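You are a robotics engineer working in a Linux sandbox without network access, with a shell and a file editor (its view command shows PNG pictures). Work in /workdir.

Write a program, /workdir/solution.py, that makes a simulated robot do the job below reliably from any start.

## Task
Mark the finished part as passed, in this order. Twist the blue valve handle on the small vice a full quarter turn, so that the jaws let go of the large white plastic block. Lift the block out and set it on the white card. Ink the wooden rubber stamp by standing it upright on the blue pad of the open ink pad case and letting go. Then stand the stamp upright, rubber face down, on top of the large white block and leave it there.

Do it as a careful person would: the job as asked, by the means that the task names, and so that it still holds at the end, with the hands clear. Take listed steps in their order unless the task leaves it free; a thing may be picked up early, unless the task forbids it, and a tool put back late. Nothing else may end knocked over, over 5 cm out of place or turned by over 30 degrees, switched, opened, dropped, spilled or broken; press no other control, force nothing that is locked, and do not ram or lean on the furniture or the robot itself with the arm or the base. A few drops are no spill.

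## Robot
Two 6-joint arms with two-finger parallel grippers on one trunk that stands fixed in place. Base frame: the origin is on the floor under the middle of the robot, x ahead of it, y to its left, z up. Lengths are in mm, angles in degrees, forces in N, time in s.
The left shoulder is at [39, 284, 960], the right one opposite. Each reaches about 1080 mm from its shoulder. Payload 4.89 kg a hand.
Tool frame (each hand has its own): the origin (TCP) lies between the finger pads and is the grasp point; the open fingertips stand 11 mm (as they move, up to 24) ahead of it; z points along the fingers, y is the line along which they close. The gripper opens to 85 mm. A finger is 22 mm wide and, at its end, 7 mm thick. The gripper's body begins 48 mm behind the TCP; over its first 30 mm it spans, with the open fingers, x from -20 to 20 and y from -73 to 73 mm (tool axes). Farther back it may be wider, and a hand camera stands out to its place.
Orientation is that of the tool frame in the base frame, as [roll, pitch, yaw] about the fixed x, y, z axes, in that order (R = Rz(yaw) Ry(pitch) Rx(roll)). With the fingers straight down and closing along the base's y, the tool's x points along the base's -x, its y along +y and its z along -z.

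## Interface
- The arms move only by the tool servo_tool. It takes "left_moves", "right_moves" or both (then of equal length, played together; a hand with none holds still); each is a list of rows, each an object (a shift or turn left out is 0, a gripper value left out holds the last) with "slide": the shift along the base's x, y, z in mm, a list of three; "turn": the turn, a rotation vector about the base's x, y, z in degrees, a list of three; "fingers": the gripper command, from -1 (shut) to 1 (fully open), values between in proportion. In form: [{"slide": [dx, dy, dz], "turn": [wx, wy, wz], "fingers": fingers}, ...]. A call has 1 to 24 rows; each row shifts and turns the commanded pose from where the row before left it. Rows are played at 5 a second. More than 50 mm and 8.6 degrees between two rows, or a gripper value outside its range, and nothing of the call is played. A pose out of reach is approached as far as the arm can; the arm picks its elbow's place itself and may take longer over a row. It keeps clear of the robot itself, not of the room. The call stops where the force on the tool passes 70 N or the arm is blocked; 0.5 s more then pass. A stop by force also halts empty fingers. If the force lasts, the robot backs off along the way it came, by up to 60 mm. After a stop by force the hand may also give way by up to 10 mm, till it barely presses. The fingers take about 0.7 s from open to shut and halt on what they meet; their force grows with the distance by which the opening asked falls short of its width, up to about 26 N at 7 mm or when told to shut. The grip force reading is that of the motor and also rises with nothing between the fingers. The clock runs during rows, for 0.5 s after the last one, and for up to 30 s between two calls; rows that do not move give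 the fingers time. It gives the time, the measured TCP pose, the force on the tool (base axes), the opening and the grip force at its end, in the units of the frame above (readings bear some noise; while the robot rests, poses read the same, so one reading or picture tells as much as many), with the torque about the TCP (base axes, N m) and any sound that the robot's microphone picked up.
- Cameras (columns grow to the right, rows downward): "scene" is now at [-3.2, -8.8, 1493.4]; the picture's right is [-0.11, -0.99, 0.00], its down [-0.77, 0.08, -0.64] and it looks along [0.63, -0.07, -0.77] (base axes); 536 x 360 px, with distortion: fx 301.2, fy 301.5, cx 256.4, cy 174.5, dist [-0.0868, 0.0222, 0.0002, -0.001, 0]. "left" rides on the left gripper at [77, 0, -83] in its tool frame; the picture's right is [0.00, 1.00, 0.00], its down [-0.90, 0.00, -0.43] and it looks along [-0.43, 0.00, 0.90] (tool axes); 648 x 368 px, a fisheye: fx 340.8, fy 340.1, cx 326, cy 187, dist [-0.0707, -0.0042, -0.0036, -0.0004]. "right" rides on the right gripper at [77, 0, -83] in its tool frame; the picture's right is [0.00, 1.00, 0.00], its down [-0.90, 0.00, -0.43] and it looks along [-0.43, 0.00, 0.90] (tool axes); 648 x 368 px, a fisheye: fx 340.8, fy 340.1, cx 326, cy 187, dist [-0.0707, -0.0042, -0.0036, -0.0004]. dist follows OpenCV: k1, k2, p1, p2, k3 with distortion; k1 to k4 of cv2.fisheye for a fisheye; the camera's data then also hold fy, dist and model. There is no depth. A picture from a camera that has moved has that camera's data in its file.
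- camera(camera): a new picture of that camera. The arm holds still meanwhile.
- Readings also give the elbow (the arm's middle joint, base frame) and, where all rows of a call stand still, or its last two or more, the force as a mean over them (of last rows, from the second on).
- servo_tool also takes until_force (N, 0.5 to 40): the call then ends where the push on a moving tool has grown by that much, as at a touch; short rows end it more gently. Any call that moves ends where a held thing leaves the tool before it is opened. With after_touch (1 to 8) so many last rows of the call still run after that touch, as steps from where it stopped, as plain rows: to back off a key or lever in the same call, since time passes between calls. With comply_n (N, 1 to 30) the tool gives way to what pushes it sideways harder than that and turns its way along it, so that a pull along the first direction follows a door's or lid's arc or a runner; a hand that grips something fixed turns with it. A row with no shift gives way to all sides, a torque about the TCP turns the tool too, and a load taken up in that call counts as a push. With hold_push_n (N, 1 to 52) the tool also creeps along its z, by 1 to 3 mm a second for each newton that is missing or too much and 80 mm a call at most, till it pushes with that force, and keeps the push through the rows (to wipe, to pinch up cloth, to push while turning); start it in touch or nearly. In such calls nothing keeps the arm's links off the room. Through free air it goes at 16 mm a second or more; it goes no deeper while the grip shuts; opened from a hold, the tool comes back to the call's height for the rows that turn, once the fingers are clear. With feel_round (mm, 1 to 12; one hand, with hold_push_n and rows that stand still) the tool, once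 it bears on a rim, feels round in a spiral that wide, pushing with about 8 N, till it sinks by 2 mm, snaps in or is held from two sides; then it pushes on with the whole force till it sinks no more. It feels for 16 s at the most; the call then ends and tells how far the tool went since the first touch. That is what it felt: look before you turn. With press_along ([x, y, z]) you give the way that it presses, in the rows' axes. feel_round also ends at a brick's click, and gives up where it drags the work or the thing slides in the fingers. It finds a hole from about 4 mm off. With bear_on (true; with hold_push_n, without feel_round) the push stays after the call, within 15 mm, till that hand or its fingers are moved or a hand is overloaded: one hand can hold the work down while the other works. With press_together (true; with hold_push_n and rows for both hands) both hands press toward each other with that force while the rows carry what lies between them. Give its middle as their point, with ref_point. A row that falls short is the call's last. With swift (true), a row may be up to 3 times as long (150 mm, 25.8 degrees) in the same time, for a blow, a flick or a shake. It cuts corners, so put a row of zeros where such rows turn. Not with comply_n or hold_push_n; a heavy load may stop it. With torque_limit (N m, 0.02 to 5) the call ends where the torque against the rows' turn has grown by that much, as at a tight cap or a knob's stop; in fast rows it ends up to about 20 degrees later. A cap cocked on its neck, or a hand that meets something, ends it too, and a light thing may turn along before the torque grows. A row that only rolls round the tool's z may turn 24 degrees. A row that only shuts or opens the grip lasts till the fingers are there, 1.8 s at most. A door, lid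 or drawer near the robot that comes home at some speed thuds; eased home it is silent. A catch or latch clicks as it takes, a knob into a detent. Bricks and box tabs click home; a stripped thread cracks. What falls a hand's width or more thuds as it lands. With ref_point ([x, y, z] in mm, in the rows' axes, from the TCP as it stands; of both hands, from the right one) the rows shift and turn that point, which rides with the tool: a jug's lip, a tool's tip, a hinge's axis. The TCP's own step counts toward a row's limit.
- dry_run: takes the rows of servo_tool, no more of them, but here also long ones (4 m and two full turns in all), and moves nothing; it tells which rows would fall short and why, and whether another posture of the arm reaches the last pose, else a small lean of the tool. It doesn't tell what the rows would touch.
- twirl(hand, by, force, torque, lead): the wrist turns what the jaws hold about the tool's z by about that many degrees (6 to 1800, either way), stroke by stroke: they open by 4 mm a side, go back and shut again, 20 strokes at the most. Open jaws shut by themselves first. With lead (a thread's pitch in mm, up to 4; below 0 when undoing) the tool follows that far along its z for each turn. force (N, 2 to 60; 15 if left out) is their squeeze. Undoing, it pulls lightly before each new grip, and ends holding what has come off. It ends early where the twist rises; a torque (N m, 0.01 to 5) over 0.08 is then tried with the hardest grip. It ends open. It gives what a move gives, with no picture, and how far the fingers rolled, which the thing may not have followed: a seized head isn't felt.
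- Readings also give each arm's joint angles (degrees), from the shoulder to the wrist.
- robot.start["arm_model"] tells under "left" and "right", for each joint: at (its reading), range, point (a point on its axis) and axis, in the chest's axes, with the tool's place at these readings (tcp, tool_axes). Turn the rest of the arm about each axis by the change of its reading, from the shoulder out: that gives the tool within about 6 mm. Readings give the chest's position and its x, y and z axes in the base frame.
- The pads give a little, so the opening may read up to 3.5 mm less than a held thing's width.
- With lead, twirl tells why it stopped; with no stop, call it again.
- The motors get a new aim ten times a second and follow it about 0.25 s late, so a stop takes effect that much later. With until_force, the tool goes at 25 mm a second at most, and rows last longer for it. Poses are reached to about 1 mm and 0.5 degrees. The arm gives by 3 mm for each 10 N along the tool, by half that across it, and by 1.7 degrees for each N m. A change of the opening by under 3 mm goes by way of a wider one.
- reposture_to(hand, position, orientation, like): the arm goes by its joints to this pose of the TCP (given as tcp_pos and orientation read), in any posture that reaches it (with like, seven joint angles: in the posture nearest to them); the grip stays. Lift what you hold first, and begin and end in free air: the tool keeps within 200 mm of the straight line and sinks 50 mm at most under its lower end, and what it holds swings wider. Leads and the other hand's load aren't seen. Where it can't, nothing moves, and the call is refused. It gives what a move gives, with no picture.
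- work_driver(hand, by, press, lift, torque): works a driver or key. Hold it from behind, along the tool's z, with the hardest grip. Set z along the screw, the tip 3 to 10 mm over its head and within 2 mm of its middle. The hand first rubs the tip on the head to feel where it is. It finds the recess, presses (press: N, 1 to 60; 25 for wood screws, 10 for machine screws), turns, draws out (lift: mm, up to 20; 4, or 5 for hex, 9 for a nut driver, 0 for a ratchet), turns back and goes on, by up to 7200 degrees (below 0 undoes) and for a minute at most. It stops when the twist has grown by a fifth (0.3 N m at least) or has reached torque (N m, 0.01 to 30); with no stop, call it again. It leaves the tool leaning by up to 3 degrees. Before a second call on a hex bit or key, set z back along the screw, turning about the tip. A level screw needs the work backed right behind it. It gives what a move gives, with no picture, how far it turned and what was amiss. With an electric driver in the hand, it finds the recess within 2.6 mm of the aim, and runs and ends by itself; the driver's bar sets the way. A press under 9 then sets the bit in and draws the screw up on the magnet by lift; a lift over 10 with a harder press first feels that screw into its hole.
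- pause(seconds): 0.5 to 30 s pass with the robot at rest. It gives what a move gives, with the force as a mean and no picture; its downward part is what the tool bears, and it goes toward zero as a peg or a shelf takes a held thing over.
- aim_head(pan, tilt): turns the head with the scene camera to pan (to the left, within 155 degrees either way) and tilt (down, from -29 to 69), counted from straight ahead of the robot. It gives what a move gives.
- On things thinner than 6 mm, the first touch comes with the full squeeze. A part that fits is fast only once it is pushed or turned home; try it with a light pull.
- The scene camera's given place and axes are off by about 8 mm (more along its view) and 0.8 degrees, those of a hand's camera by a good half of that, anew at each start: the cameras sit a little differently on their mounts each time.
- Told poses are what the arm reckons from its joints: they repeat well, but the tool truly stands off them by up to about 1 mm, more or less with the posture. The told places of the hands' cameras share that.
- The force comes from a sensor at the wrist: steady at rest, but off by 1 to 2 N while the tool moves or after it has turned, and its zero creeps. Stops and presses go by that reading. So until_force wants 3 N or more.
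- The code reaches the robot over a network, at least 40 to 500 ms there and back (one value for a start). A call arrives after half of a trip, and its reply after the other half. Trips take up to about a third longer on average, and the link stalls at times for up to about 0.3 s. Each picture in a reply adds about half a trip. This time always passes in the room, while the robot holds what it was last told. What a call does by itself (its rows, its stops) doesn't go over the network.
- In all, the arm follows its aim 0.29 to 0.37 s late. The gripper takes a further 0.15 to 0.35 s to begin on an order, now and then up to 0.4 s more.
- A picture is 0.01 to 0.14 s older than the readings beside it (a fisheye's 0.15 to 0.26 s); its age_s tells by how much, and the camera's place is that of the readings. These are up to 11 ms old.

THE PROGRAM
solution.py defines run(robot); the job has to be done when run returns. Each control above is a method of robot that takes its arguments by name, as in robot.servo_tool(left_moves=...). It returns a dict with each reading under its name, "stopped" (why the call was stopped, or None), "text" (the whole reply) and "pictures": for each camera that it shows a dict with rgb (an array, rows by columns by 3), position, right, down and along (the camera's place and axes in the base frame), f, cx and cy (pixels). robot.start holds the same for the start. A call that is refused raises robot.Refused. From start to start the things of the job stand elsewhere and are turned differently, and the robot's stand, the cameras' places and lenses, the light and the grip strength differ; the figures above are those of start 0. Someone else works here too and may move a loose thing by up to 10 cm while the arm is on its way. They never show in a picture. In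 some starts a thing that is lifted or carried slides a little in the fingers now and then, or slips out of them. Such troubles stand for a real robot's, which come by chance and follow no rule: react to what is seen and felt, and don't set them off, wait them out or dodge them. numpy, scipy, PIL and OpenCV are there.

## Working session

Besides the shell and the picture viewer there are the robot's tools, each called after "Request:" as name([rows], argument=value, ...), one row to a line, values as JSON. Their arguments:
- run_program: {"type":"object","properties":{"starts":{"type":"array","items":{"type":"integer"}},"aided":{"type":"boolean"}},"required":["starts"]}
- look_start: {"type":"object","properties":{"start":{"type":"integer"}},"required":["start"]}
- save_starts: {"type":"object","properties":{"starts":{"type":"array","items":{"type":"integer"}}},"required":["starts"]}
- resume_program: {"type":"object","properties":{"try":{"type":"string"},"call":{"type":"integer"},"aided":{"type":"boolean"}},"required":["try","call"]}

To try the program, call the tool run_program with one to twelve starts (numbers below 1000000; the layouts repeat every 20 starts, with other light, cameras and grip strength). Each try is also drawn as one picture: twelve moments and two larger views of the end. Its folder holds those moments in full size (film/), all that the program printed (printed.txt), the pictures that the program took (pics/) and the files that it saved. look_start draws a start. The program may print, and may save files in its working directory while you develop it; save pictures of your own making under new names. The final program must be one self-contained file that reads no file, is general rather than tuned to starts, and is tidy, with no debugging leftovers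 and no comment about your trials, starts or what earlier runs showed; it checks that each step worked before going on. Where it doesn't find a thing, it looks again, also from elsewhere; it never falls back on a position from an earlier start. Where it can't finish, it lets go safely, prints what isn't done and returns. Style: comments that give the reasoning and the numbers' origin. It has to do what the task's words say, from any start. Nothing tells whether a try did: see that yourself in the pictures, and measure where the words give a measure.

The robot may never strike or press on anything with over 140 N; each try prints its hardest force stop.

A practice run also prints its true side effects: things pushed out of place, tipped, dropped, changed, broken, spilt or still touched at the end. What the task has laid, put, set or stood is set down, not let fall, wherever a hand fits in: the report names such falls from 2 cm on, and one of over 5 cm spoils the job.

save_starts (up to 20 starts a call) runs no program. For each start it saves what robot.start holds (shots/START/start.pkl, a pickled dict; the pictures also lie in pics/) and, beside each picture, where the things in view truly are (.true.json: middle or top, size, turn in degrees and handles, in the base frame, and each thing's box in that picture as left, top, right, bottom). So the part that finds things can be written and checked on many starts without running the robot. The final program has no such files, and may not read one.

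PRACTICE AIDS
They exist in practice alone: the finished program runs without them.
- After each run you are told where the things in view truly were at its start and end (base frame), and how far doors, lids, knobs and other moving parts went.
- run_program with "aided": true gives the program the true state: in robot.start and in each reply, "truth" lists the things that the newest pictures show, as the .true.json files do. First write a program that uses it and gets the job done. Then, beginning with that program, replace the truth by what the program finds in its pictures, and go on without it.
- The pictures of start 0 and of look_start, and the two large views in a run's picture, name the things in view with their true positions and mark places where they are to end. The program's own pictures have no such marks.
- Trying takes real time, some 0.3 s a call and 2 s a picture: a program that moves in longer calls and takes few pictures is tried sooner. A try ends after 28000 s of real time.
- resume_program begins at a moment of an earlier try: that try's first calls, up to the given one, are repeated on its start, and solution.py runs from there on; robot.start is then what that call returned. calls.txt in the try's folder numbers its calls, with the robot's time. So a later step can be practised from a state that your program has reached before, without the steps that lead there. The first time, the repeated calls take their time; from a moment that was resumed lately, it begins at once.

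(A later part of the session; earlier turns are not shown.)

```bash
cd /workdir && ls && ls dev runs && wc -l solution.py && cat solution.py
```

```text
dev
pics
runs
shots
solution.py
start0
dev:
aided1.py
core.py
data.py
fcal.py
lib.py
m.png
m2.png
mont.py
o1
right_0.png
right_8.png
scene_0.png
scene_12.png
scene_18.png
scene_6.png
show.py
t1.py
t2.py
t3.py
t4.py
t5.py
t6.py
truecal.pkl
truecal.py

runs:
002_start2
003_start8
004_start0
004_start1
004_start10
004_start11
004_start12
004_start13
004_start3
004_start4
004_start5
004_start6
004_start7
004_start9
561 solution.py
"""Mark the finished part as passed: open the vice, block onto the card, ink the stamp, stamp the block.

Things are found by fitting their known shapes to the hand cameras' pictures, after each camera has
been calibrated on its own fingers. Every step ends with a look at its result. A step that went wrong
(a thing was moved, missed or slipped out) is taken up again from what is then seen.

Lengths are in mm, angles in degrees, forces in N; places are in the base frame unless said otherwise.
"""
from collections import namedtuple

import cv2
import numpy as np
from scipy.spatial.transform import Rotation

# --------------------------------------------------------------------------------------------------
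# Geometry
# --------------------------------------------------------------------------------------------------

UP = np.array([0.0, 0.0, 1.0])


def turn(axis, degrees):
    return Rotation.from_euler(axis, degrees, degrees=True).as_matrix()


def spin(vector):
    return Rotation.from_rotvec(vector, degrees=True).as_matrix()


def spin_between(before, after):
    return Rotation.from_matrix(after @ before.T).as_rotvec(degrees=True)


def unit(v):
    return v / (np.linalg.norm(v, axis=-1, keepdims=True) + 1e-12)


def wrap(angle, period=360):
    return (angle + period / 2) % period - period / 2


class Pose:
    """A frame with origin p and axes R. Calling it maps its own points to the outer frame."""

    def __init__(self, p=(0, 0, 0), R=np.eye(3)):
        self.p, self.R = np.array(p, float), np.array(R, float)

    def __call__(self, points):
        return np.asarray(points, float) @ self.R.T + self.p

    def __mul__(self, inner):
        return Pose(self(inner.p), self.R @ inner.R)

    def inv(self):
        return Pose(-self.p @ self.R, self.R.T)

    def moved(self, shift, vector=(0, 0, 0)):
        return Pose(self.p + shift, spin(vector) @ self.R)

    def at_height(self, z):
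        return Pose([*self.p[:2], z], self.R)

    def distance(self, other):
        return np.linalg.norm(self.p - other.p)

    @property
    def yaw(self):
        return np.degrees(np.arctan2(self.R[1, 0], self.R[0, 0]))

    @property
    def tilt(self):
        return np.degrees(np.arccos(np.clip(self.R[2, 2], -1, 1)))


def flat(p, yaw=0.0):
    return Pose(p, turn("z", yaw))


def hand_down(p, yaw=0.0, lean=0.0):
    """A tool pose with the fingers down. At yaw 0 the camera is on the robot's side; a positive lean
    points the fingers away from the camera's side, which lowers the camera."""
    return Pose(p, turn("z", yaw) @ turn("y", 180 - lean))


def grid(x, y, z):
    """All combinations of the given coordinates; with two of each, the corners of a box."""
    return np.stack(np.meshgrid(x, y, z, indexing="ij"), -1).reshape(-1, 3).astype(float)


def lathe(profile):
    """Points on a body turned about z, from (height, radius) pairs."""
    a = np.radians(np.arange(0, 360, 15))
    return np.vstack([np.c_[r * np.cos(a), r * np.sin(a), np.full(len(a), z)] for z, r in profile])


# --------------------------------------------------------------------------------------------------
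# The cell's things, as measured. A shape is a list of convex parts, each given by its points.
# --------------------------------------------------------------------------------------------------

BENCH = 830.0                # height of the bench top
PAD_TOP = BENCH + 14         # the blue pad; the rim of its case is 2 mm higher
VICE_BED = BENCH + 12        # what the block stands on in the vice; the jaws are 20 mm higher
VALVE_FOOT = BENCH + 36      # top of the valve's black body
BLOCK = 40.0                 # edge of the large block, whose origin is its middle

# Valve handle: a blade along x on a round hub, origin at the foot of its axis.
VALVE = [grid((-15.2, 15.2), (-3.6, 3.6), (9, 30)), lathe([(1, 11.7), (9, 11.7)])]
BLADE_WIDTH = 8.0
PAD = [grid((-50, 50), (-31, 31), (0,))]
CARD_HALF = np.array([63.5, 38.0])
CARD = [grid((-1, 1), (-1, 1), (0,)) * [*CARD_HALF, 0]]
# Stamp: wooden base, neck and pear-shaped knob, origin in the middle of the rubber face.
STAMP = [np.vstack([grid((-30.3, 30.3), (-13, 13), (4.3, 17.7)), grid((-29.2, 29.2), (-11.7, 11.7), (3, 19))]),
         lathe([(19, 8.5), (38, 7)]),
         lathe([(38, 7), (54, 13.8), (59, 15.4), (63, 15.6), (68, 14), (73, 9.5), (78, 1)])]
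KNOB = np.array([0.0, 0.0, 62.0])    # middle of the knob's widest part
KNOB_WIDTH = 31.0

# The dark inner faces of the fully open fingers in the tool frame, as the hand camera sees them.
FINGER_FACES = [np.array([[x, y, z] for x, z in
                          ((-10.4, -28.3), (13.1, -28.3), (13.1, 4), (8.5, 10.2), (-8, 10.2), (-10.4, 8))])
                for y in (-42.6, 42.6)]


def cube(half=BLOCK / 2):
    return [grid((-half, half), (-half, half), (-half, half))]


def block_faces(pose, view):
    """The faces of the block that the camera sees. White on white, it shows by the edges between them."""
    corners = cube(BLOCK / 2 - 0.4)[0]      # its edges are slightly rounded
    eye = pose.inv()(view.eye.p)
    return [corners[corners[:, i] * eye[i] > 0] for i in range(3)
            if abs(eye[i]) - BLOCK / 2 > 0.08 * np.linalg.norm(eye)]


def fingertip(gap):
    """How far the tips stand ahead of the TCP: they swing on 57 mm links, from 24 (shut) to 11 (open)."""
    return 24 - 57 + np.sqrt(57 ** 2 - (gap / 2 - 6) ** 2)


def finger_parts(gap):
    """The fingers and their linkages, which hide part of the hand camera's picture."""
    tip, parts = fingertip(gap), []
    for side in ([1, -1, 1], [1, 1, 1]):
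        parts.append(grid((-12, 12), (gap / 2, gap / 2 + 15), (tip - 45, tip)) * side)
        parts.append(np.vstack([grid((-20, 20), (gap / 2, gap / 2 + 34), (tip - 39,)),
                                grid((-20, 20), (0, 73), (-60,))]) * side)
    return parts


def in_workspace(p):
    """Roughly the part of the room that a hand can reach from above; nothing is sought beyond it."""
    return 330 < p[0] < 1050 and -450 < p[1] < 750


# --------------------------------------------------------------------------------------------------
# Pictures, and fitting shapes to them
# --------------------------------------------------------------------------------------------------

Sight = namedtuple("Sight", "pose score")     # score: 0 (nothing like it) to 1 (a perfect match)
SURE = 0.68                                   # good enough to act on
LIKELY = 0.5                                  # good enough to go and have a closer look

# How far a fit may stray from its first guess: shifts along and turns about x, y and z.
LEVEL = (10, 10, 0, 0, 0, 15)
TUMBLED = (10, 10, 10, 12, 12, 15)


def best(sights):
    return max(sights, key=lambda sight: sight.score, default=Sight(None, 0.0))


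def sample(image, pixels, how=cv2.INTER_LINEAR):
    pixels = np.asarray(pixels, np.float32)
    return cv2.remap(image, pixels.reshape(len(pixels), -1, 2), None, how).reshape(pixels.shape[:-1])


def disc(size):
    return cv2.getStructuringElement(cv2.MORPH_ELLIPSE, (int(size) | 1,) * 2)


class View:
    """One picture with its camera. The mount is where the camera truly is, seen from its told place."""

    def __init__(self, picture, mount=Pose()):
        axes = np.array([picture[key] for key in ("right", "down", "along")]).T
        self.told = Pose(picture["position"], Rotation.from_matrix(axes).as_matrix())
        self.eye = self.told * mount
        self.f = picture["f"]
        self.K = np.array([[self.f, 0, picture["cx"]], [0, picture.get("fy", self.f), picture["cy"]], [0, 0, 1]])
        self.fisheye = picture.get("model") == "fisheye"
        self.dist = np.array(picture.get("dist", np.zeros(5)), float)

        # Most of any picture is grey steel and floor, so its median hue is the camera's colour cast.
        rgb = cv2.GaussianBlur(np.asarray(picture["rgb"], np.float32), (0, 0), 0.8)
        tones = rgb[::4, ::4].reshape(-1, 3)
        tones = np.vstack([tones[(tones.min(1) > 40) & (tones.max(1) < 235)], np.ones((1, 3), np.float32)])
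        rgb /= np.median(tones / tones.mean(1, keepdims=True), axis=0)
        r, g, b = cv2.split(rgb)
        self.grey = (r + g + b) / 3
        self.warm = r - b
        # Red and blue differ by 0.2 to 0.4 of their sum on the wood and on the blue things, and hardly
        # at all on steel. On the wood green lies about halfway between them, unlike on brass or red keys.
        vivid = abs(r - b) > 0.14 * (r + b + 20)
        self.blue = vivid & (b > r) & (g - r < 0.55 * (b - r))
        self.wood = vivid & (r > b) & (abs(g - b - 0.45 * (r - b)) < 0.17 * (r - b) + 1)

        # The pixels that show the room: not the border, nor the black beyond a fisheye's circle.
        rows, columns = np.indices(r.shape)
        lit = np.hypot(columns - picture["cx"], rows - picture["cy"]) < (0.98 * self.f if self.fisheye else np.inf)
        self.free = np.pad(lit[3:-3, 3:-3], 3).astype(np.uint8)

    def project(self, points):
        x, y, z = self.eye.inv()(points).T
        k = self.dist
        if self.fisheye:
            r = np.hypot(x, y) + 1e-9
            angle = np.minimum(np.arctan2(r, z), 1.5)
            gain = angle * np.polyval([*k[::-1], 1], angle ** 2) / r
            u, v = x * gain, y * gain
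        else:
            x, y = x / np.maximum(z, 1), y / np.maximum(z, 1)
            rr = x * x + y * y
            gain = np.polyval([k[4], k[1], k[0], 1], rr)
            u = x * gain + 2 * k[2] * x * y + k[3] * (rr + 2 * x * x)
            v = y * gain + 2 * k[3] * x * y + k[2] * (rr + 2 * y * y)
        return np.stack([u, v], -1) * self.K.diagonal()[:2] + self.K[:2, 2]

    def on_level(self, pixels, z):
        """Where the rays through these pixels meet the height z."""
        lens = cv2.fisheye if self.fisheye else cv2
        slopes = lens.undistortPoints(np.array(pixels, float).reshape(-1, 1, 2), self.K, self.dist)[:, 0]
        rays = np.c_[slopes, np.ones(len(slopes))] @ self.eye.R.T
        return self.eye.p + rays * (z - self.eye.p[2]) / np.minimum(rays[:, 2:], -1e-3)

    def pixels_per_mm(self, z):
        return self.f / (self.eye.p[2] - z)

    def shows(self, pixels):
        return sample(self.free, pixels, cv2.INTER_NEAREST) > 0

    def cover(self, shape, pose):
        """The pixels that a shape would fill."""
        mask = np.zeros_like(self.free)
        for part in shape:
            points = outline([part], pose, self)[0]
            if len(points) > 2:
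                cv2.fillPoly(mask, [np.round(self.project(points) * 8).astype(np.int32)], 1, shift=3)
        return mask

    def hide(self, shape, pose):
        """Leave out the pixels of something that stands in front of what is sought."""
        self.free = self.free & ~cv2.dilate(self.cover(shape, pose), disc(9))


def outline(shape, pose, view, inner=False):
    """Points, about 4 px apart, and their tangents along the shape's outline as the camera sees it.
    With inner, the edges between its parts are kept too."""
    parts = [pose(part) for part in shape]
    ahead = unit(np.vstack(parts).mean(0) - view.eye.p)
    across = unit(np.cross(view.eye.R[:, 1], ahead))
    axes = np.array([across, np.cross(ahead, across), ahead]).T

    def drawn(points):       # in a pinhole picture aimed at the shape, where convex parts stay convex
        q = (points - view.eye.p) @ axes
        return q[:, :2] / np.maximum(q[:, 2:], 1.0) * view.f

    hulls = [part[cv2.convexHull(drawn(part).astype(np.float32), returnPoints=False)[:, 0]] for part in parts]
    hulls = [np.vstack([hull, hull[:1]]) for hull in hulls]
    points, tangents = [], []
    for hull in hulls:
        length = np.r_[0, np.cumsum(np.linalg.norm(np.diff(drawn(hull), axis=0), axis=1))]
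        marks = np.arange(2, length[-1], max(4, length[-1] / 500))
        p = np.stack([np.interp(marks, length, coordinate) for coordinate in hull.T], -1)
        keep = np.ones(len(p), bool)
        for other in hulls:
            if other is not hull and not inner:
                sides = unit(np.diff(drawn(other), axis=0))
                off = drawn(p)[:, None] - drawn(other)[:-1]
                keep &= (sides[:, 0] * off[..., 1] - sides[:, 1] * off[..., 0]).min(1) < -2
        points.append(p[keep])
        tangents.append(unit(np.diff(hull, axis=0))[np.searchsorted(length, marks) - 1][keep])
    return np.vstack(points), np.vstack(tangents)


# How a thing's edges show: the image to look in; whether the thing is the brighter side there; the
# least slope (levels a px) that counts as an edge; and over how many px along it the grain is averaged.
Edges = namedtuple("Edges", "image signed floor smooth")
WOOD_EDGES = Edges(lambda view: view.warm, True, 1.5, 3)
BLUE_EDGES = Edges(lambda view: -view.warm, True, 1.5, 3)
WHITE_EDGES = Edges(lambda view: view.grey, False, 0.7, 8)
FINGER_EDGES = Edges(lambda view: -40 * np.log(view.grey + 30), True, 0.8, 3)


def find_edges(view, edges, points, tangents, reach):
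    """Search reach px to either side of each outline point for the picture's edge. Gives the points'
    pixels, their outward normals, the edge's offset along these, and a weight (0 where there is none)."""
    pixels = view.project(points)
    along = unit(view.project(points + 0.1 * tangents) - pixels)
    outward = along[:, ::-1] * [1, -1]
    steps = np.arange(-reach - 2, reach + 3)
    patch = (pixels[:, None, None] + outward[:, None, None] * steps[:, None, None]
             + along[:, None, None] * np.arange(-edges.smooth, edges.smooth + 1)[:, None])
    profile = sample(edges.image(view), patch).mean(2)
    slope = (profile[:, :-2] - profile[:, 2:]) / 2
    slope = slope if edges.signed else abs(slope)
    before, here, after = slope[:, :-2], slope[:, 1:-1], slope[:, 2:]
    # Strength levels off, so that a faint edge close by can win against a harsh one farther off.
    strength = np.where((here > before) & (here >= after) & (here > edges.floor),
                        here / (abs(here) + 4 * edges.floor), 0)
    pick = (strength * np.exp(-0.3 * (steps[2:-2] / reach) ** 2)).argmax(1)
    before, here, after, strength = (a[np.arange(len(pick)), pick] for a in (before, here, after, strength))
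    offset = pick - reach + np.clip((after - before) / (2 * (2 * here - before - after) + 1e-6), -0.5, 0.5)
    return pixels, outward, offset, strength * view.shows(pixels)


def refine(shape, pose, views, edges, slack, reaches):
    """Pull a shape's outline onto the pictures' edges by robust least squares, once for each reach.
    Gives the pose, the share of the visible outline that lies on an edge, and the share that is visible."""
    slack, strayed = np.array(slack, float), np.zeros(6)
    for reach in reaches:
        rows, offsets, weights, visible = [], [], [], []
        for view in views:
            parts = shape(pose, view) if callable(shape) else shape
            points, tangents = outline(parts, pose, view, inner=callable(shape))
            if len(points):
                pixels, outward, offset, weight = find_edges(view, edges, points, tangents, reach)
                motions = [*np.eye(3), *(np.radians(np.cross(axis, points - pose.p)) for axis in np.eye(3))]
                rows.append(np.stack([((view.project(points + 0.1 * motion) - pixels) * outward).sum(1) / 0.1
                                      for motion in motions], -1))
                offsets.append(offset)
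                weights.append(weight)
                visible.extend(view.shows(pixels))
        if sum(visible) < 6:
            return pose, 0.0, 0.0
        J, offset, weight = np.vstack(rows) * slack, np.concatenate(offsets), np.concatenate(weights)
        step = np.zeros(6)
        for scale in np.geomspace(reach, reach / 4, 6):
            w = weight / (1 + ((offset - J @ step) / scale) ** 2) ** 2
            step = np.linalg.solve((J.T * w) @ J + np.eye(6), (J.T * w) @ offset - strayed)
        strayed += step
        pose = pose.moved(*(step * slack).reshape(2, 3))
    on_edge = (abs(offset - J @ step) < 1.5) & (weight > 0)
    return pose, on_edge.sum() / sum(visible), np.mean(visible)


def find_mount(pictures, tool):
    """Where a hand camera truly sits. It can be over 10 mm off its told place, but its own open fingers
    are always in view and of known shape, which fixes it to about 1 mm where the hand works."""
    # The fingers are dark in every picture; whatever lies behind them is bright in at least one.
    view = View(dict(pictures[-1], rgb=np.max([picture["rgb"] for picture in pictures], axis=0)))
    dark = FINGER_EDGES.image(view)
    points, tangents = (a[::2] for a in outline(FINGER_FACES, tool, view))
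    outward = find_edges(view, FINGER_EDGES, points, tangents, 1)[1]
    shifts = grid(range(-12, 13), range(-12, 13), range(-24, 25, 2)) @ view.told.R.T
    pixels = view.project((shifts[:, None] + points).reshape(-1, 3)).reshape(len(shifts), -1, 2)
    contrast = np.clip(sample(dark, pixels - 3 * outward) - sample(dark, pixels + 3 * outward), -15, 15)
    guess = view.told.moved(shifts[contrast.mean(1).argmax()])
    faces = [(view.told.inv() * tool)(face) for face in FINGER_FACES]
    pose, support, _ = refine(faces, guess, [view], FINGER_EDGES, (4, 4, 8, 0.1, 0.1, 0.3), (4, 3, 3))
    return Sight(pose.inv() * view.told, support)


# --------------------------------------------------------------------------------------------------
# Finding the coloured things: a patch of the right colour and size, then the shape's outline on it
# --------------------------------------------------------------------------------------------------

def patches(view, mask, z, least, most):
    """The mask's patches that would have an area between least and most (mm^2) at the height z."""
    count, labels, stats, middles = cv2.connectedComponentsWithStats(mask & view.free)
    for i in range(1, count):
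        place, beside, below = view.on_level(middles[i] + [[0, 0], [1, 0], [0, 1]], z)
        size = stats[i, cv2.CC_STAT_AREA]
        area = size * np.linalg.norm(np.cross(beside - place, below - place))
        if size >= 15 and least < area < most and in_workspace(place):
            yield (labels == i).astype(np.uint8)


def middle_of(mask):
    moments = cv2.moments(mask, True)
    return np.array([moments["m10"], moments["m01"]]) / max(moments["m00"], 1)


def overlap(view, shape, pose, patch):
    cover = view.cover(shape, pose) & view.free
    return cv2.countNonZero(cover & patch) / max(cv2.countNonZero(cover | patch), 1)


def guesses_on(view, shape, patch, stances, count):
    """Of the stances (axes, height), each centred on the patch, those that cover it best."""
    guesses, middle = [], middle_of(patch)
    for R, z in stances:
        bulk = R @ np.vstack(shape).mean(0)
        goal = view.on_level(middle, z + bulk[2])[0]
        guess = Pose(goal - bulk, R)
        cover = view.cover(shape, guess) & view.free
        if cover.any():
            guesses.append(guess.moved(goal - view.on_level(middle_of(cover), z + bulk[2])[0]))
    return sorted(guesses, key=lambda guess: -overlap(view, shape, guess, patch))[:count]


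def fit_patch(views, shape, edges, patch, guesses, slack):
    """The best fit to a patch of the last view, rated by its edges and by the area that it shares."""
    reaches = [max(2, int(np.sqrt(cv2.countNonZero(patch)) * share)) for share in (0.12, 0.08, 0.05, 0.04)]
    sights = []
    for guess in guesses:
        pose, support, visible = refine(shape, guess, views, edges, slack, reaches)
        sights.append(Sight(pose, (support + overlap(views[-1], shape, pose, patch)) / 2 * min(1, visible + 0.4)))
    return best(sights)


def find_valve(view):
    # The blue air hoses are under 6.5 mm thick, the blade is thicker.
    mask = cv2.morphologyEx(view.blue * view.free, cv2.MORPH_OPEN, disc(6.5 * view.pixels_per_mm(VALVE_FOOT)))
    stances = [(turn("z", yaw), VALVE_FOOT) for yaw in range(0, 180, 20)]
    return best(fit_patch([view], VALVE, BLUE_EDGES, patch, guesses_on(view, VALVE, patch, stances, 3), LEVEL)
                for patch in patches(view, mask, VALVE_FOOT + 15, 300, 2500))


def find_pad(view):
    mask = cv2.morphologyEx(view.blue * view.free, cv2.MORPH_OPEN, disc(3))
    stances = [(turn("z", yaw), PAD_TOP) for yaw in range(0, 180, 12)]
    return best(fit_patch([view], PAD, BLUE_EDGES, patch, guesses_on(view, PAD, patch, stances, 3), LEVEL)
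                for patch in patches(view, mask, PAD_TOP, 2000, 9000))


def stamp_patches(view, z=BENCH + 30):
    """Patches of wood. Once inked, the knob wears a blue ring some 5 mm wide, which is bridged here."""
    mask = cv2.morphologyEx(view.wood * view.free, cv2.MORPH_OPEN, disc(3))
    mask = cv2.morphologyEx(mask, cv2.MORPH_CLOSE, disc(10 * view.pixels_per_mm(z)))
    return patches(view, mask, z, 700, 9000)


def find_stamp(views):
    """The stamp in the last view: standing on the bench, pad or block, or fallen over. Only one view
    is needed for the first; a fallen stamp may lie at any slant, which takes all the views to tell."""
    view, sights = views[-1], []
    standing = [(turn("z", yaw), z) for yaw in range(0, 180, 20) for z in (BENCH, PAD_TOP, BENCH + BLOCK)]
    # It lies on its knob and a long or a short side of its base, either end perhaps up on the pad's case.
    rests = [(turn("x", 88), 13), (turn("x", 73), 13), (turn("x", 88), 27), (turn("x", 102), 28), (turn("y", 108), 35)]
    fallen = [(turn("z", yaw) @ R, BENCH + z) for yaw in range(0, 360, 20) for R, z in rests]
    for patch in stamp_patches(view):
        sights.append(fit_patch([view], STAMP, WOOD_EDGES, patch, guesses_on(view, STAMP, patch, standing, 6), LEVEL))
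        if sights[-1].score < 0.85:
            pose, score = fit_patch(views, STAMP, WOOD_EDGES, patch, guesses_on(view, STAMP, patch, fallen, 8), TUMBLED)
            sights.append(Sight(pose, score - 0.05))     # with more freedom it must fit clearly better
    return best(sights)


def track_stamp(view, guesses, slack):
    """The stamp close to one of the guesses."""
    return best(fit_patch([view], STAMP, WOOD_EDGES, patch, guesses, slack)
                for patch in stamp_patches(view, guesses[0].p[2]) if overlap(view, STAMP, guesses[0], patch))


# --------------------------------------------------------------------------------------------------
# Finding the white things. Glare makes the steel as white as they are, so they are sought by their
# straight edges, and the card by its print, in a plan of the bench drawn from the picture.
# --------------------------------------------------------------------------------------------------

def search_plan(view, around, radius, grain, period, rate, count):
    """The level poses within radius of a point, and at its height, that rate best. The plan (grain mm
    a pixel) is turned in steps; rate(plan, known) maps how well the thing would fit square to it."""
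    n = int(radius / grain)
    points = grid(range(-n, n + 1), range(-n, n + 1), (0,)) * grain + around
    pixels = view.project(points).reshape(2 * n + 1, -1, 2).transpose(1, 0, 2)
    plan = cv2.GaussianBlur(sample(view.grey, pixels), (0, 0), 0.7)
    known = cv2.erode(view.shows(pixels).astype(np.float32), disc(5))
    found = []
    for yaw in range(0, period, 5):
        turning = cv2.getRotationMatrix2D((n, n), yaw, 1)
        score = rate(*(cv2.warpAffine(image, turning, image.shape) for image in (plan, known)))
        rows, columns = np.nonzero((score == cv2.dilate(score, np.ones((9, 9)))) & (score > score.max() - 0.15))
        for i in np.argsort(-score[rows, columns])[:2 * count]:
            place = flat(around, yaw)([(columns[i] - n) * grain, (rows[i] - n) * grain, 0])
            found.append(Sight(flat(place, yaw), score[rows[i], columns[i]]))
    poses = []
    for pose, _ in sorted(found, key=lambda sight: -sight.score):
        if len(poses) < count and in_workspace(pose.p) and all(pose.distance(p) > 4 * grain for p in poses):
            poses.append(pose)
    return poses


def mean_over(image, width, height, dx=0, dy=0):
    """For each pixel, the image's mean over a box whose middle lies (dx, dy) from it."""
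    return np.roll(cv2.blur(image, (int(width) | 1, int(height) | 1)), (-round(dy), -round(dx)), (0, 1))


def rate_rectangle(plan, known, a, b):
    """How well a plain, bright rectangle with half sides of a and b px fits at each pixel. What is
    hidden counts as middling."""
    def two_sides(plan, known, a, b):
        slope = abs(cv2.blur(np.gradient(plan, axis=1), (1, 9)))
        # An edge stands out from the slope beside it; the soft rim of a glare does not.
        sharp = np.maximum(slope - np.minimum(np.roll(slope, 3, 1), np.roll(slope, -3, 1)), 0)
        sharp *= slope >= cv2.dilate(slope, np.ones((1, 3)))
        edge = cv2.dilate(sharp / (sharp + 1.5), np.ones((1, 3))) * known + 0.3 * (1 - known)
        return mean_over(edge, 1, 2 * b, a) + mean_over(edge, 1, 2 * b, -a) - mean_over(edge, 2 * a - 8, 2 * b - 8)

    bright = np.clip((plan - 100) / 80, 0, 1) * known + 0.4 * (1 - known)
    return ((two_sides(plan, known, a, b) + two_sides(plan.T, known.T, b, a).T) / 4
            + 0.4 * mean_over(bright, 2 * a - 4, 2 * b - 4))


def rate_print(plan, known, grain):
    """How well the card's print fits at each pixel, from 0 to 1: a heading of 77 x 6 mm at (-15.5, 27)
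    from the card's middle, with blank paper above it, behind it and all over the card's other half."""
    paper = cv2.morphologyEx(plan, cv2.MORPH_CLOSE, np.ones((int(12 / grain) | 1, 1)))
    ink = np.clip(((paper - plan) / (paper + 1) - 0.03) / 0.06, 0, 1) * np.clip((paper - 90) / 40, 0, 1) * known
    heading, above, behind, half = (mean_over(ink, *np.array(area) / grain) for area in
                                    ((77, 4, -15.5, 27), (110, 1, 0, 35), (26, 4, 44, 27), (110, 30, 0, -14)))
    return np.clip(heading - above / 2 - behind / 2 - half, 0, 1)


def plainness(view, pose, x, y, z):
    """1 where a face (half sides x and y, at z) is bright and even, as paper and plastic are; else less."""
    pixels = view.project(pose(grid(np.linspace(-x, x, 15), np.linspace(-y, y, 15), (z,))))
    pixels = pixels[view.shows(pixels)]
    if len(pixels) < 40:
        return 0.0
    low, middle, high = np.percentile(sample(view.grey, pixels), [20, 50, 90])
    return np.clip((middle - 60) / 50, 0, 1) * np.clip(1.7 - 2.5 * (high - low) / (middle + 1), 0, 1)


def find_card(view, around, radius):
    def rate(plan, known):
        return rate_rectangle(plan, known, *np.round(CARD_HALF / 2)) + 0.6 * rate_print(plan, known, 2)

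    sights = []
    for guess in search_plan(view, [*around[:2], BENCH], radius, 2, 360, rate, 4):
        pose, support, visible = refine(CARD, guess, [view], WHITE_EDGES, (3, 3, 0, 0, 0, 3), (5, 4, 4))
        pixels = view.project(pose(grid(range(-64, 65), range(-44, 45), (0,)))).reshape(129, 89, 2).transpose(1, 0, 2)
        printed = rate_print(sample(view.grey, pixels), view.shows(pixels), 1)[43:46, 64].max()
        score = (support * min(1, visible + 0.3) + min(1, printed / 0.6)) / 2
        sights.append(Sight(pose, score * plainness(view, pose, *(CARD_HALF - 5), 0)))
    return best(sights)


def track_block(views, guesses, slack, reaches=(5, 4, 4)):
    """The block close to one of the guesses."""
    sights = []
    for guess in guesses:
        pose, support, visible = refine(block_faces, guess, views, WHITE_EDGES, slack, reaches)
        plain = np.mean([plainness(view, pose, 17, 17, BLOCK / 2) for view in views])
        sights.append(Sight(pose, support * min(1, visible + 0.3) * plain))
    return best(sights)


def find_block(views, around, radius):
    """The block, by its top face: on the bench, in the vice or, after a fall, askew on something."""
    def rate(plan, known):
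        return rate_rectangle(plan, known, 13, 13)

    guesses = [top.moved(-BLOCK / 2 * UP) for view in views for z in (BENCH, VICE_BED, VICE_BED + 15)
               for top in search_plan(view, [*around[:2], z + BLOCK], radius, 1.5, 90, rate, 6)]
    level = track_block(views, [guess for guess in guesses if guess.p[2] <= VICE_BED + BLOCK / 2], LEVEL)
    if len(views) < 2 or level.score > 0.85:
        return level
    pose, score = track_block(views, guesses, TUMBLED, (12, 9, 6, 4, 4))
    return best([level, Sight(pose, score - 0.08)])      # with more freedom it must fit clearly better
```

```bash
cd /workdir && cat dev/aided1.py && cat dev/data.py && cat dev/show.py && cat dev/mont.py
```

```text
import numpy as np, pickle
from scipy.spatial.transform import Rotation as Rot

def down(yaw, pitch=0.0):
    return Rot.from_euler('z', yaw, degrees=True) * Rot.from_euler('y', 180+pitch, degrees=True)
def F(gap): return float(np.clip(gap/42.5-1,-1,1))
def near(a, ref, per): return (a-ref+per/2)%per-per/2+ref

class Bot:
    def __init__(s, robot):
        s.r = robot; s.last = robot.start; s.T={}; s.upd(robot.start); s.shots=[]; s.log=open('log.txt','w')
    def upd(s,r):
        for t in r.get('truth',[]): s.T[t['name']+('_top' if 'top' in t else '')]=t
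    def pose(s, h):
        return np.array(s.last[h+'_tcp_pos']), Rot.from_euler('xyz', s.last[h+'_orientation'], degrees=True)
    def note(s,h,tag):
        l=s.last
        extra=[x for x in l['text'].split('\n') if not x.startswith(('left','right','chest','head','time'))]
        print(tag,h,l['time_s'],l[h+'_tcp_pos'],l[h+'_orientation'],'F',l[h+'_wrist_force'],'M',l[h+'_moment'],'gap',l[h+'_finger_gap'],l[h+'_finger_force'],l['stopped'],extra,file=s.log,flush=True)
    def go(s, h, p, R, fingers=None, step=45, tag='go', **kw):
        p0, R0 = s.pose(h)
        d = np.array(p)-p0; w = (R*R0.inv()).as_rotvec(degrees=True)
        n = int(max(1, np.ceil(np.linalg.norm(d)/step), np.ceil(np.linalg.norm(w)/8)))
        rows = [dict(slide=(d/n).tolist(), turn=(w/n).tolist()) for _ in range(n)]
        if fingers is not None: rows[0]['fingers'] = fingers
        for i in range(0, n, 24):
            s.last = s.r.servo_tool(**{h+'_moves': rows[i:i+24]}, **kw)
        s.note(h,tag)
        return s.last
    def rows(s,h,rows,tag='rows',**kw):
        s.last = s.r.servo_tool(**{h+'_moves': rows}, **kw); s.note(h,tag)
    def grip(s,h,f): s.rows(h,[dict(fingers=f),{},{}],'grip')
    def look(s,c,tag):
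        r=s.r.camera(camera=c); s.upd(r)
        s.shots.append(dict(tag=tag,cam=c,pic=r['pictures'][c],truth=r['truth'],read={k:v for k,v in s.last.items() if k not in('pictures','truth')}))
        print('look',tag,[(t['name'].split()[-1],t.get('centre',t.get('top')),t.get('yaw',t.get('now')),t.get('tilt')) for t in r['truth'] if t['name'] in('vice valve','large plastic block','rubber stamp','inspection card') or 'top' in t],file=s.log,flush=True)

def run(robot):
    b = Bot(robot)
    try: job(b)
    finally: pickle.dump(b.shots,open('shots.pkl','wb'))

def job(b):
    T=b.T; C=lambda n: np.array(T[n].get('centre',T[n].get('top')))
    v=C('vice valve'); h='right'
    b.go(h, C('inspection card')+[0,0,170], down(0)); b.look(h,'card_far')
    b.go(h, v+[-80, 40, 110], down(0)); b.look(h,'vice')
    b.go(h, v+[-15, 0, 65], down(-90)); b.look(h,'valve')
    b.go(h, v+[0, 0, 50], down(-90),F(35))
    b.go(h, v+[0, 0, 21], down(-90),until_force=8)
    b.grip(h,-1)
    for i in range(7):
        b.rows(h,[dict(turn=[0,0,7])]*2,torque_limit=0.6)
        if b.last['stopped']: break
    b.grip(h,F(35))
    b.go(h, v+[0, 0, 65], b.pose(h)[1]); b.go(h, v+[-15, 0, 65], down(0),1); b.look(h,'valve_after')
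    blk=C('large plastic block')
    b.go(h, blk+[0,0,85], down(0)); b.look(h,'block')
    blk=C('large plastic block')
    b.go(h, blk+[0,0,55], down(0),F(62))
    b.go(h, blk+[0,0,25], down(0),until_force=8)
    b.grip(h,-1); b.look(h,'block_gripped')
    b.go(h, blk+[0,0,62], down(0)); b.look(h,'block_held')
    c=C('inspection card')
    b.go(h, c+[45,0,94], down(0)); b.look(h,'card_held')
    c=C('inspection card')
    b.go(h, c+[0,0,55], down(0))
    b.go(h, c+[0,0,35], down(0),step=2,until_force=4)
    b.grip(h,1)
    b.go(h, c+[0,0,110], down(0)); b.look(h,'block_set')
    b.go(h, [500,-420,1100], down(0))
    h='left'
    st=C('rubber stamp'); 
    b.go(h, st+[0,0,150], down(0)); b.look(h,'stamp_far')
    for k in range(2):
        st=C('rubber stamp'); y=near(T['rubber stamp']['yaw']+90,-20,180)
        b.go(h, st+[0,0,90], down(y)); b.look(h,'stamp')
        st=C('rubber stamp'); y=near(T['rubber stamp']['yaw']+90,y,180)
        b.go(h, st+[0,0,70], down(y),F(60))
        b.go(h, st+[0,0,24], down(y),until_force=8)
        b.grip(h,-1)
        b.go(h, st*[1,1,0]+[0,0,925+k*25], down(y)); b.look(h,'stamp_held')
        n=['ink pad_top','large plastic block'][k]; z=[844,870][k]
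        p=C(n)*[1,1,0]; y=near(T[n]['yaw']+90,-30,[180,90][k])
        b.go(h, p+[0,0,z+63+22]-down(y).apply([55,0,0]), down(y)); b.look(h,['pad_held','block_stampheld'][k])
        p=C(n)*[1,1,0]; y=near(T[n]['yaw']+90,y,[180,90][k])
        b.go(h, p+[0,0,z+63+15], down(y)); b.look(h,'over')
        b.go(h, p+[0,0,z+63-10], down(y),step=2,until_force=4)
        b.grip(h,1)
        b.go(h, p+[0,0,z+130], down(y)); b.look(h,'stamp_set')
    b.go(h, p+[-50,100,z+200], down(0)); b.look(h,'end'); b.look('scene','end')
import pickle,glob,sys,numpy as np,cv2
sys.path.insert(0,'/workdir')
from solution import *
Rot=Rotation
def tool(s):
    h=s['cam']; return Pose(s['read'][h+'_tcp_pos'],Rot.from_euler('xyz',s['read'][h+'_orientation'],degrees=True).as_matrix())
def truth(s,n):
    for t in s['truth']:
        if n in t['name'] and (n!='pad' or 'top' in t) and (n!='block' or 'large' in t['name']): return t
def runs(pat='runs/00[34]_*'):
    for d in sorted(glob.glob(pat)): yield d.split('start')[-1],pickle.load(open(d+'/shots.pkl','rb'))
def crop(rgb,view,pts,k=3,size=None,col=(0,0,255)):
    uv=view.project(pts); c=(uv.min(0)+uv.max(0))/2; w,h=size or (140,140)
    M=np.array([[k,0,-k*(c[0]-w/2)],[0,k,-k*(c[1]-h/2)]])
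    im=cv2.warpAffine(np.ascontiguousarray(rgb[...,::-1]),M,(int(w*k),int(h*k)),flags=cv2.INTER_CUBIC)
    for u in uv@M[:,:2].T+M[:,2]: cv2.circle(im,(int(round(u[0])),int(round(u[1]))),1,col,-1)
    return im
def sheet(ims,cols,f='dev/m.png'):
    ims=list(ims)
    while len(ims)%cols: ims.append(np.zeros_like(ims[0]))
    cv2.imwrite(f,np.vstack([np.hstack(ims[i:i+cols]) for i in range(0,len(ims),cols)]))
np.set_printoptions(precision=2,suppress=True,linewidth=160)
def views(pat='runs/00[34]_*'):
    for name,S in runs(pat):
        M={}
        for h in ('left','right'):
            SS=[s for s in S if s['cam']==h and s['read'][h+'_finger_gap']>84.9][:2]
            if SS: M[h]=find_mount([s['pic'] for s in SS],tool(SS[-1]))[0]
        M['scene']=Pose([0,0,0])
        for s in S:
            s['v']=View(s['pic'],M[s['cam']]); s['run']=name
            if s['cam']!='scene': s['v'].hide(finger_parts(s['read'][s['cam']+'_finger_gap']),tool(s))
        yield name,S
from data import *
import sys
want=[a.split(':') for a in sys.argv[1:]]
ims=[]
A={n:S for n,S in runs()}
for w in want:
    s=[s for s in A[w[0]] if s['tag']==w[1]][int(w[2]) if len(w)>2 else 0]
    im=cv2.resize(np.ascontiguousarray(s['pic']['rgb'][...,::-1]),(486,276),interpolation=cv2.INTER_AREA); cv2.putText(im,':'.join(w),(5,15),0,.5,(0,0,255)); ims.append(im)
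sheet(ims,3)
import sys,cv2,numpy as np,glob
# usage: mont.py out cols scale files...
out,cols,sc=sys.argv[1],int(sys.argv[2]),float(sys.argv[3])
ims=[]
for f in sys.argv[4:]:
    im=cv2.imread(f); im=cv2.resize(im,None,fx=sc,fy=sc,interpolation=cv2.INTER_CUBIC if sc>1 else cv2.INTER_AREA)
    p=f.split('/')
    cv2.putText(im,(p[-3] if len(p)>2 else '')+' '+p[-1][:-4],(5,16),0,0.5,(0,0,255),1)
    ims.append(im)
H=max(i.shape[0] for i in ims);W=max(i.shape[1] for i in ims)
ims=[cv2.copyMakeBorder(i,0,H-i.shape[0],0,W-i.shape[1],0) for i in ims]
while len(ims)%cols: ims.append(np.zeros_like(ims[0]))
cv2.imwrite(out,np.vstack([np.hstack(ims[i:i+cols]) for i in range(0,len(ims),cols)]))
```

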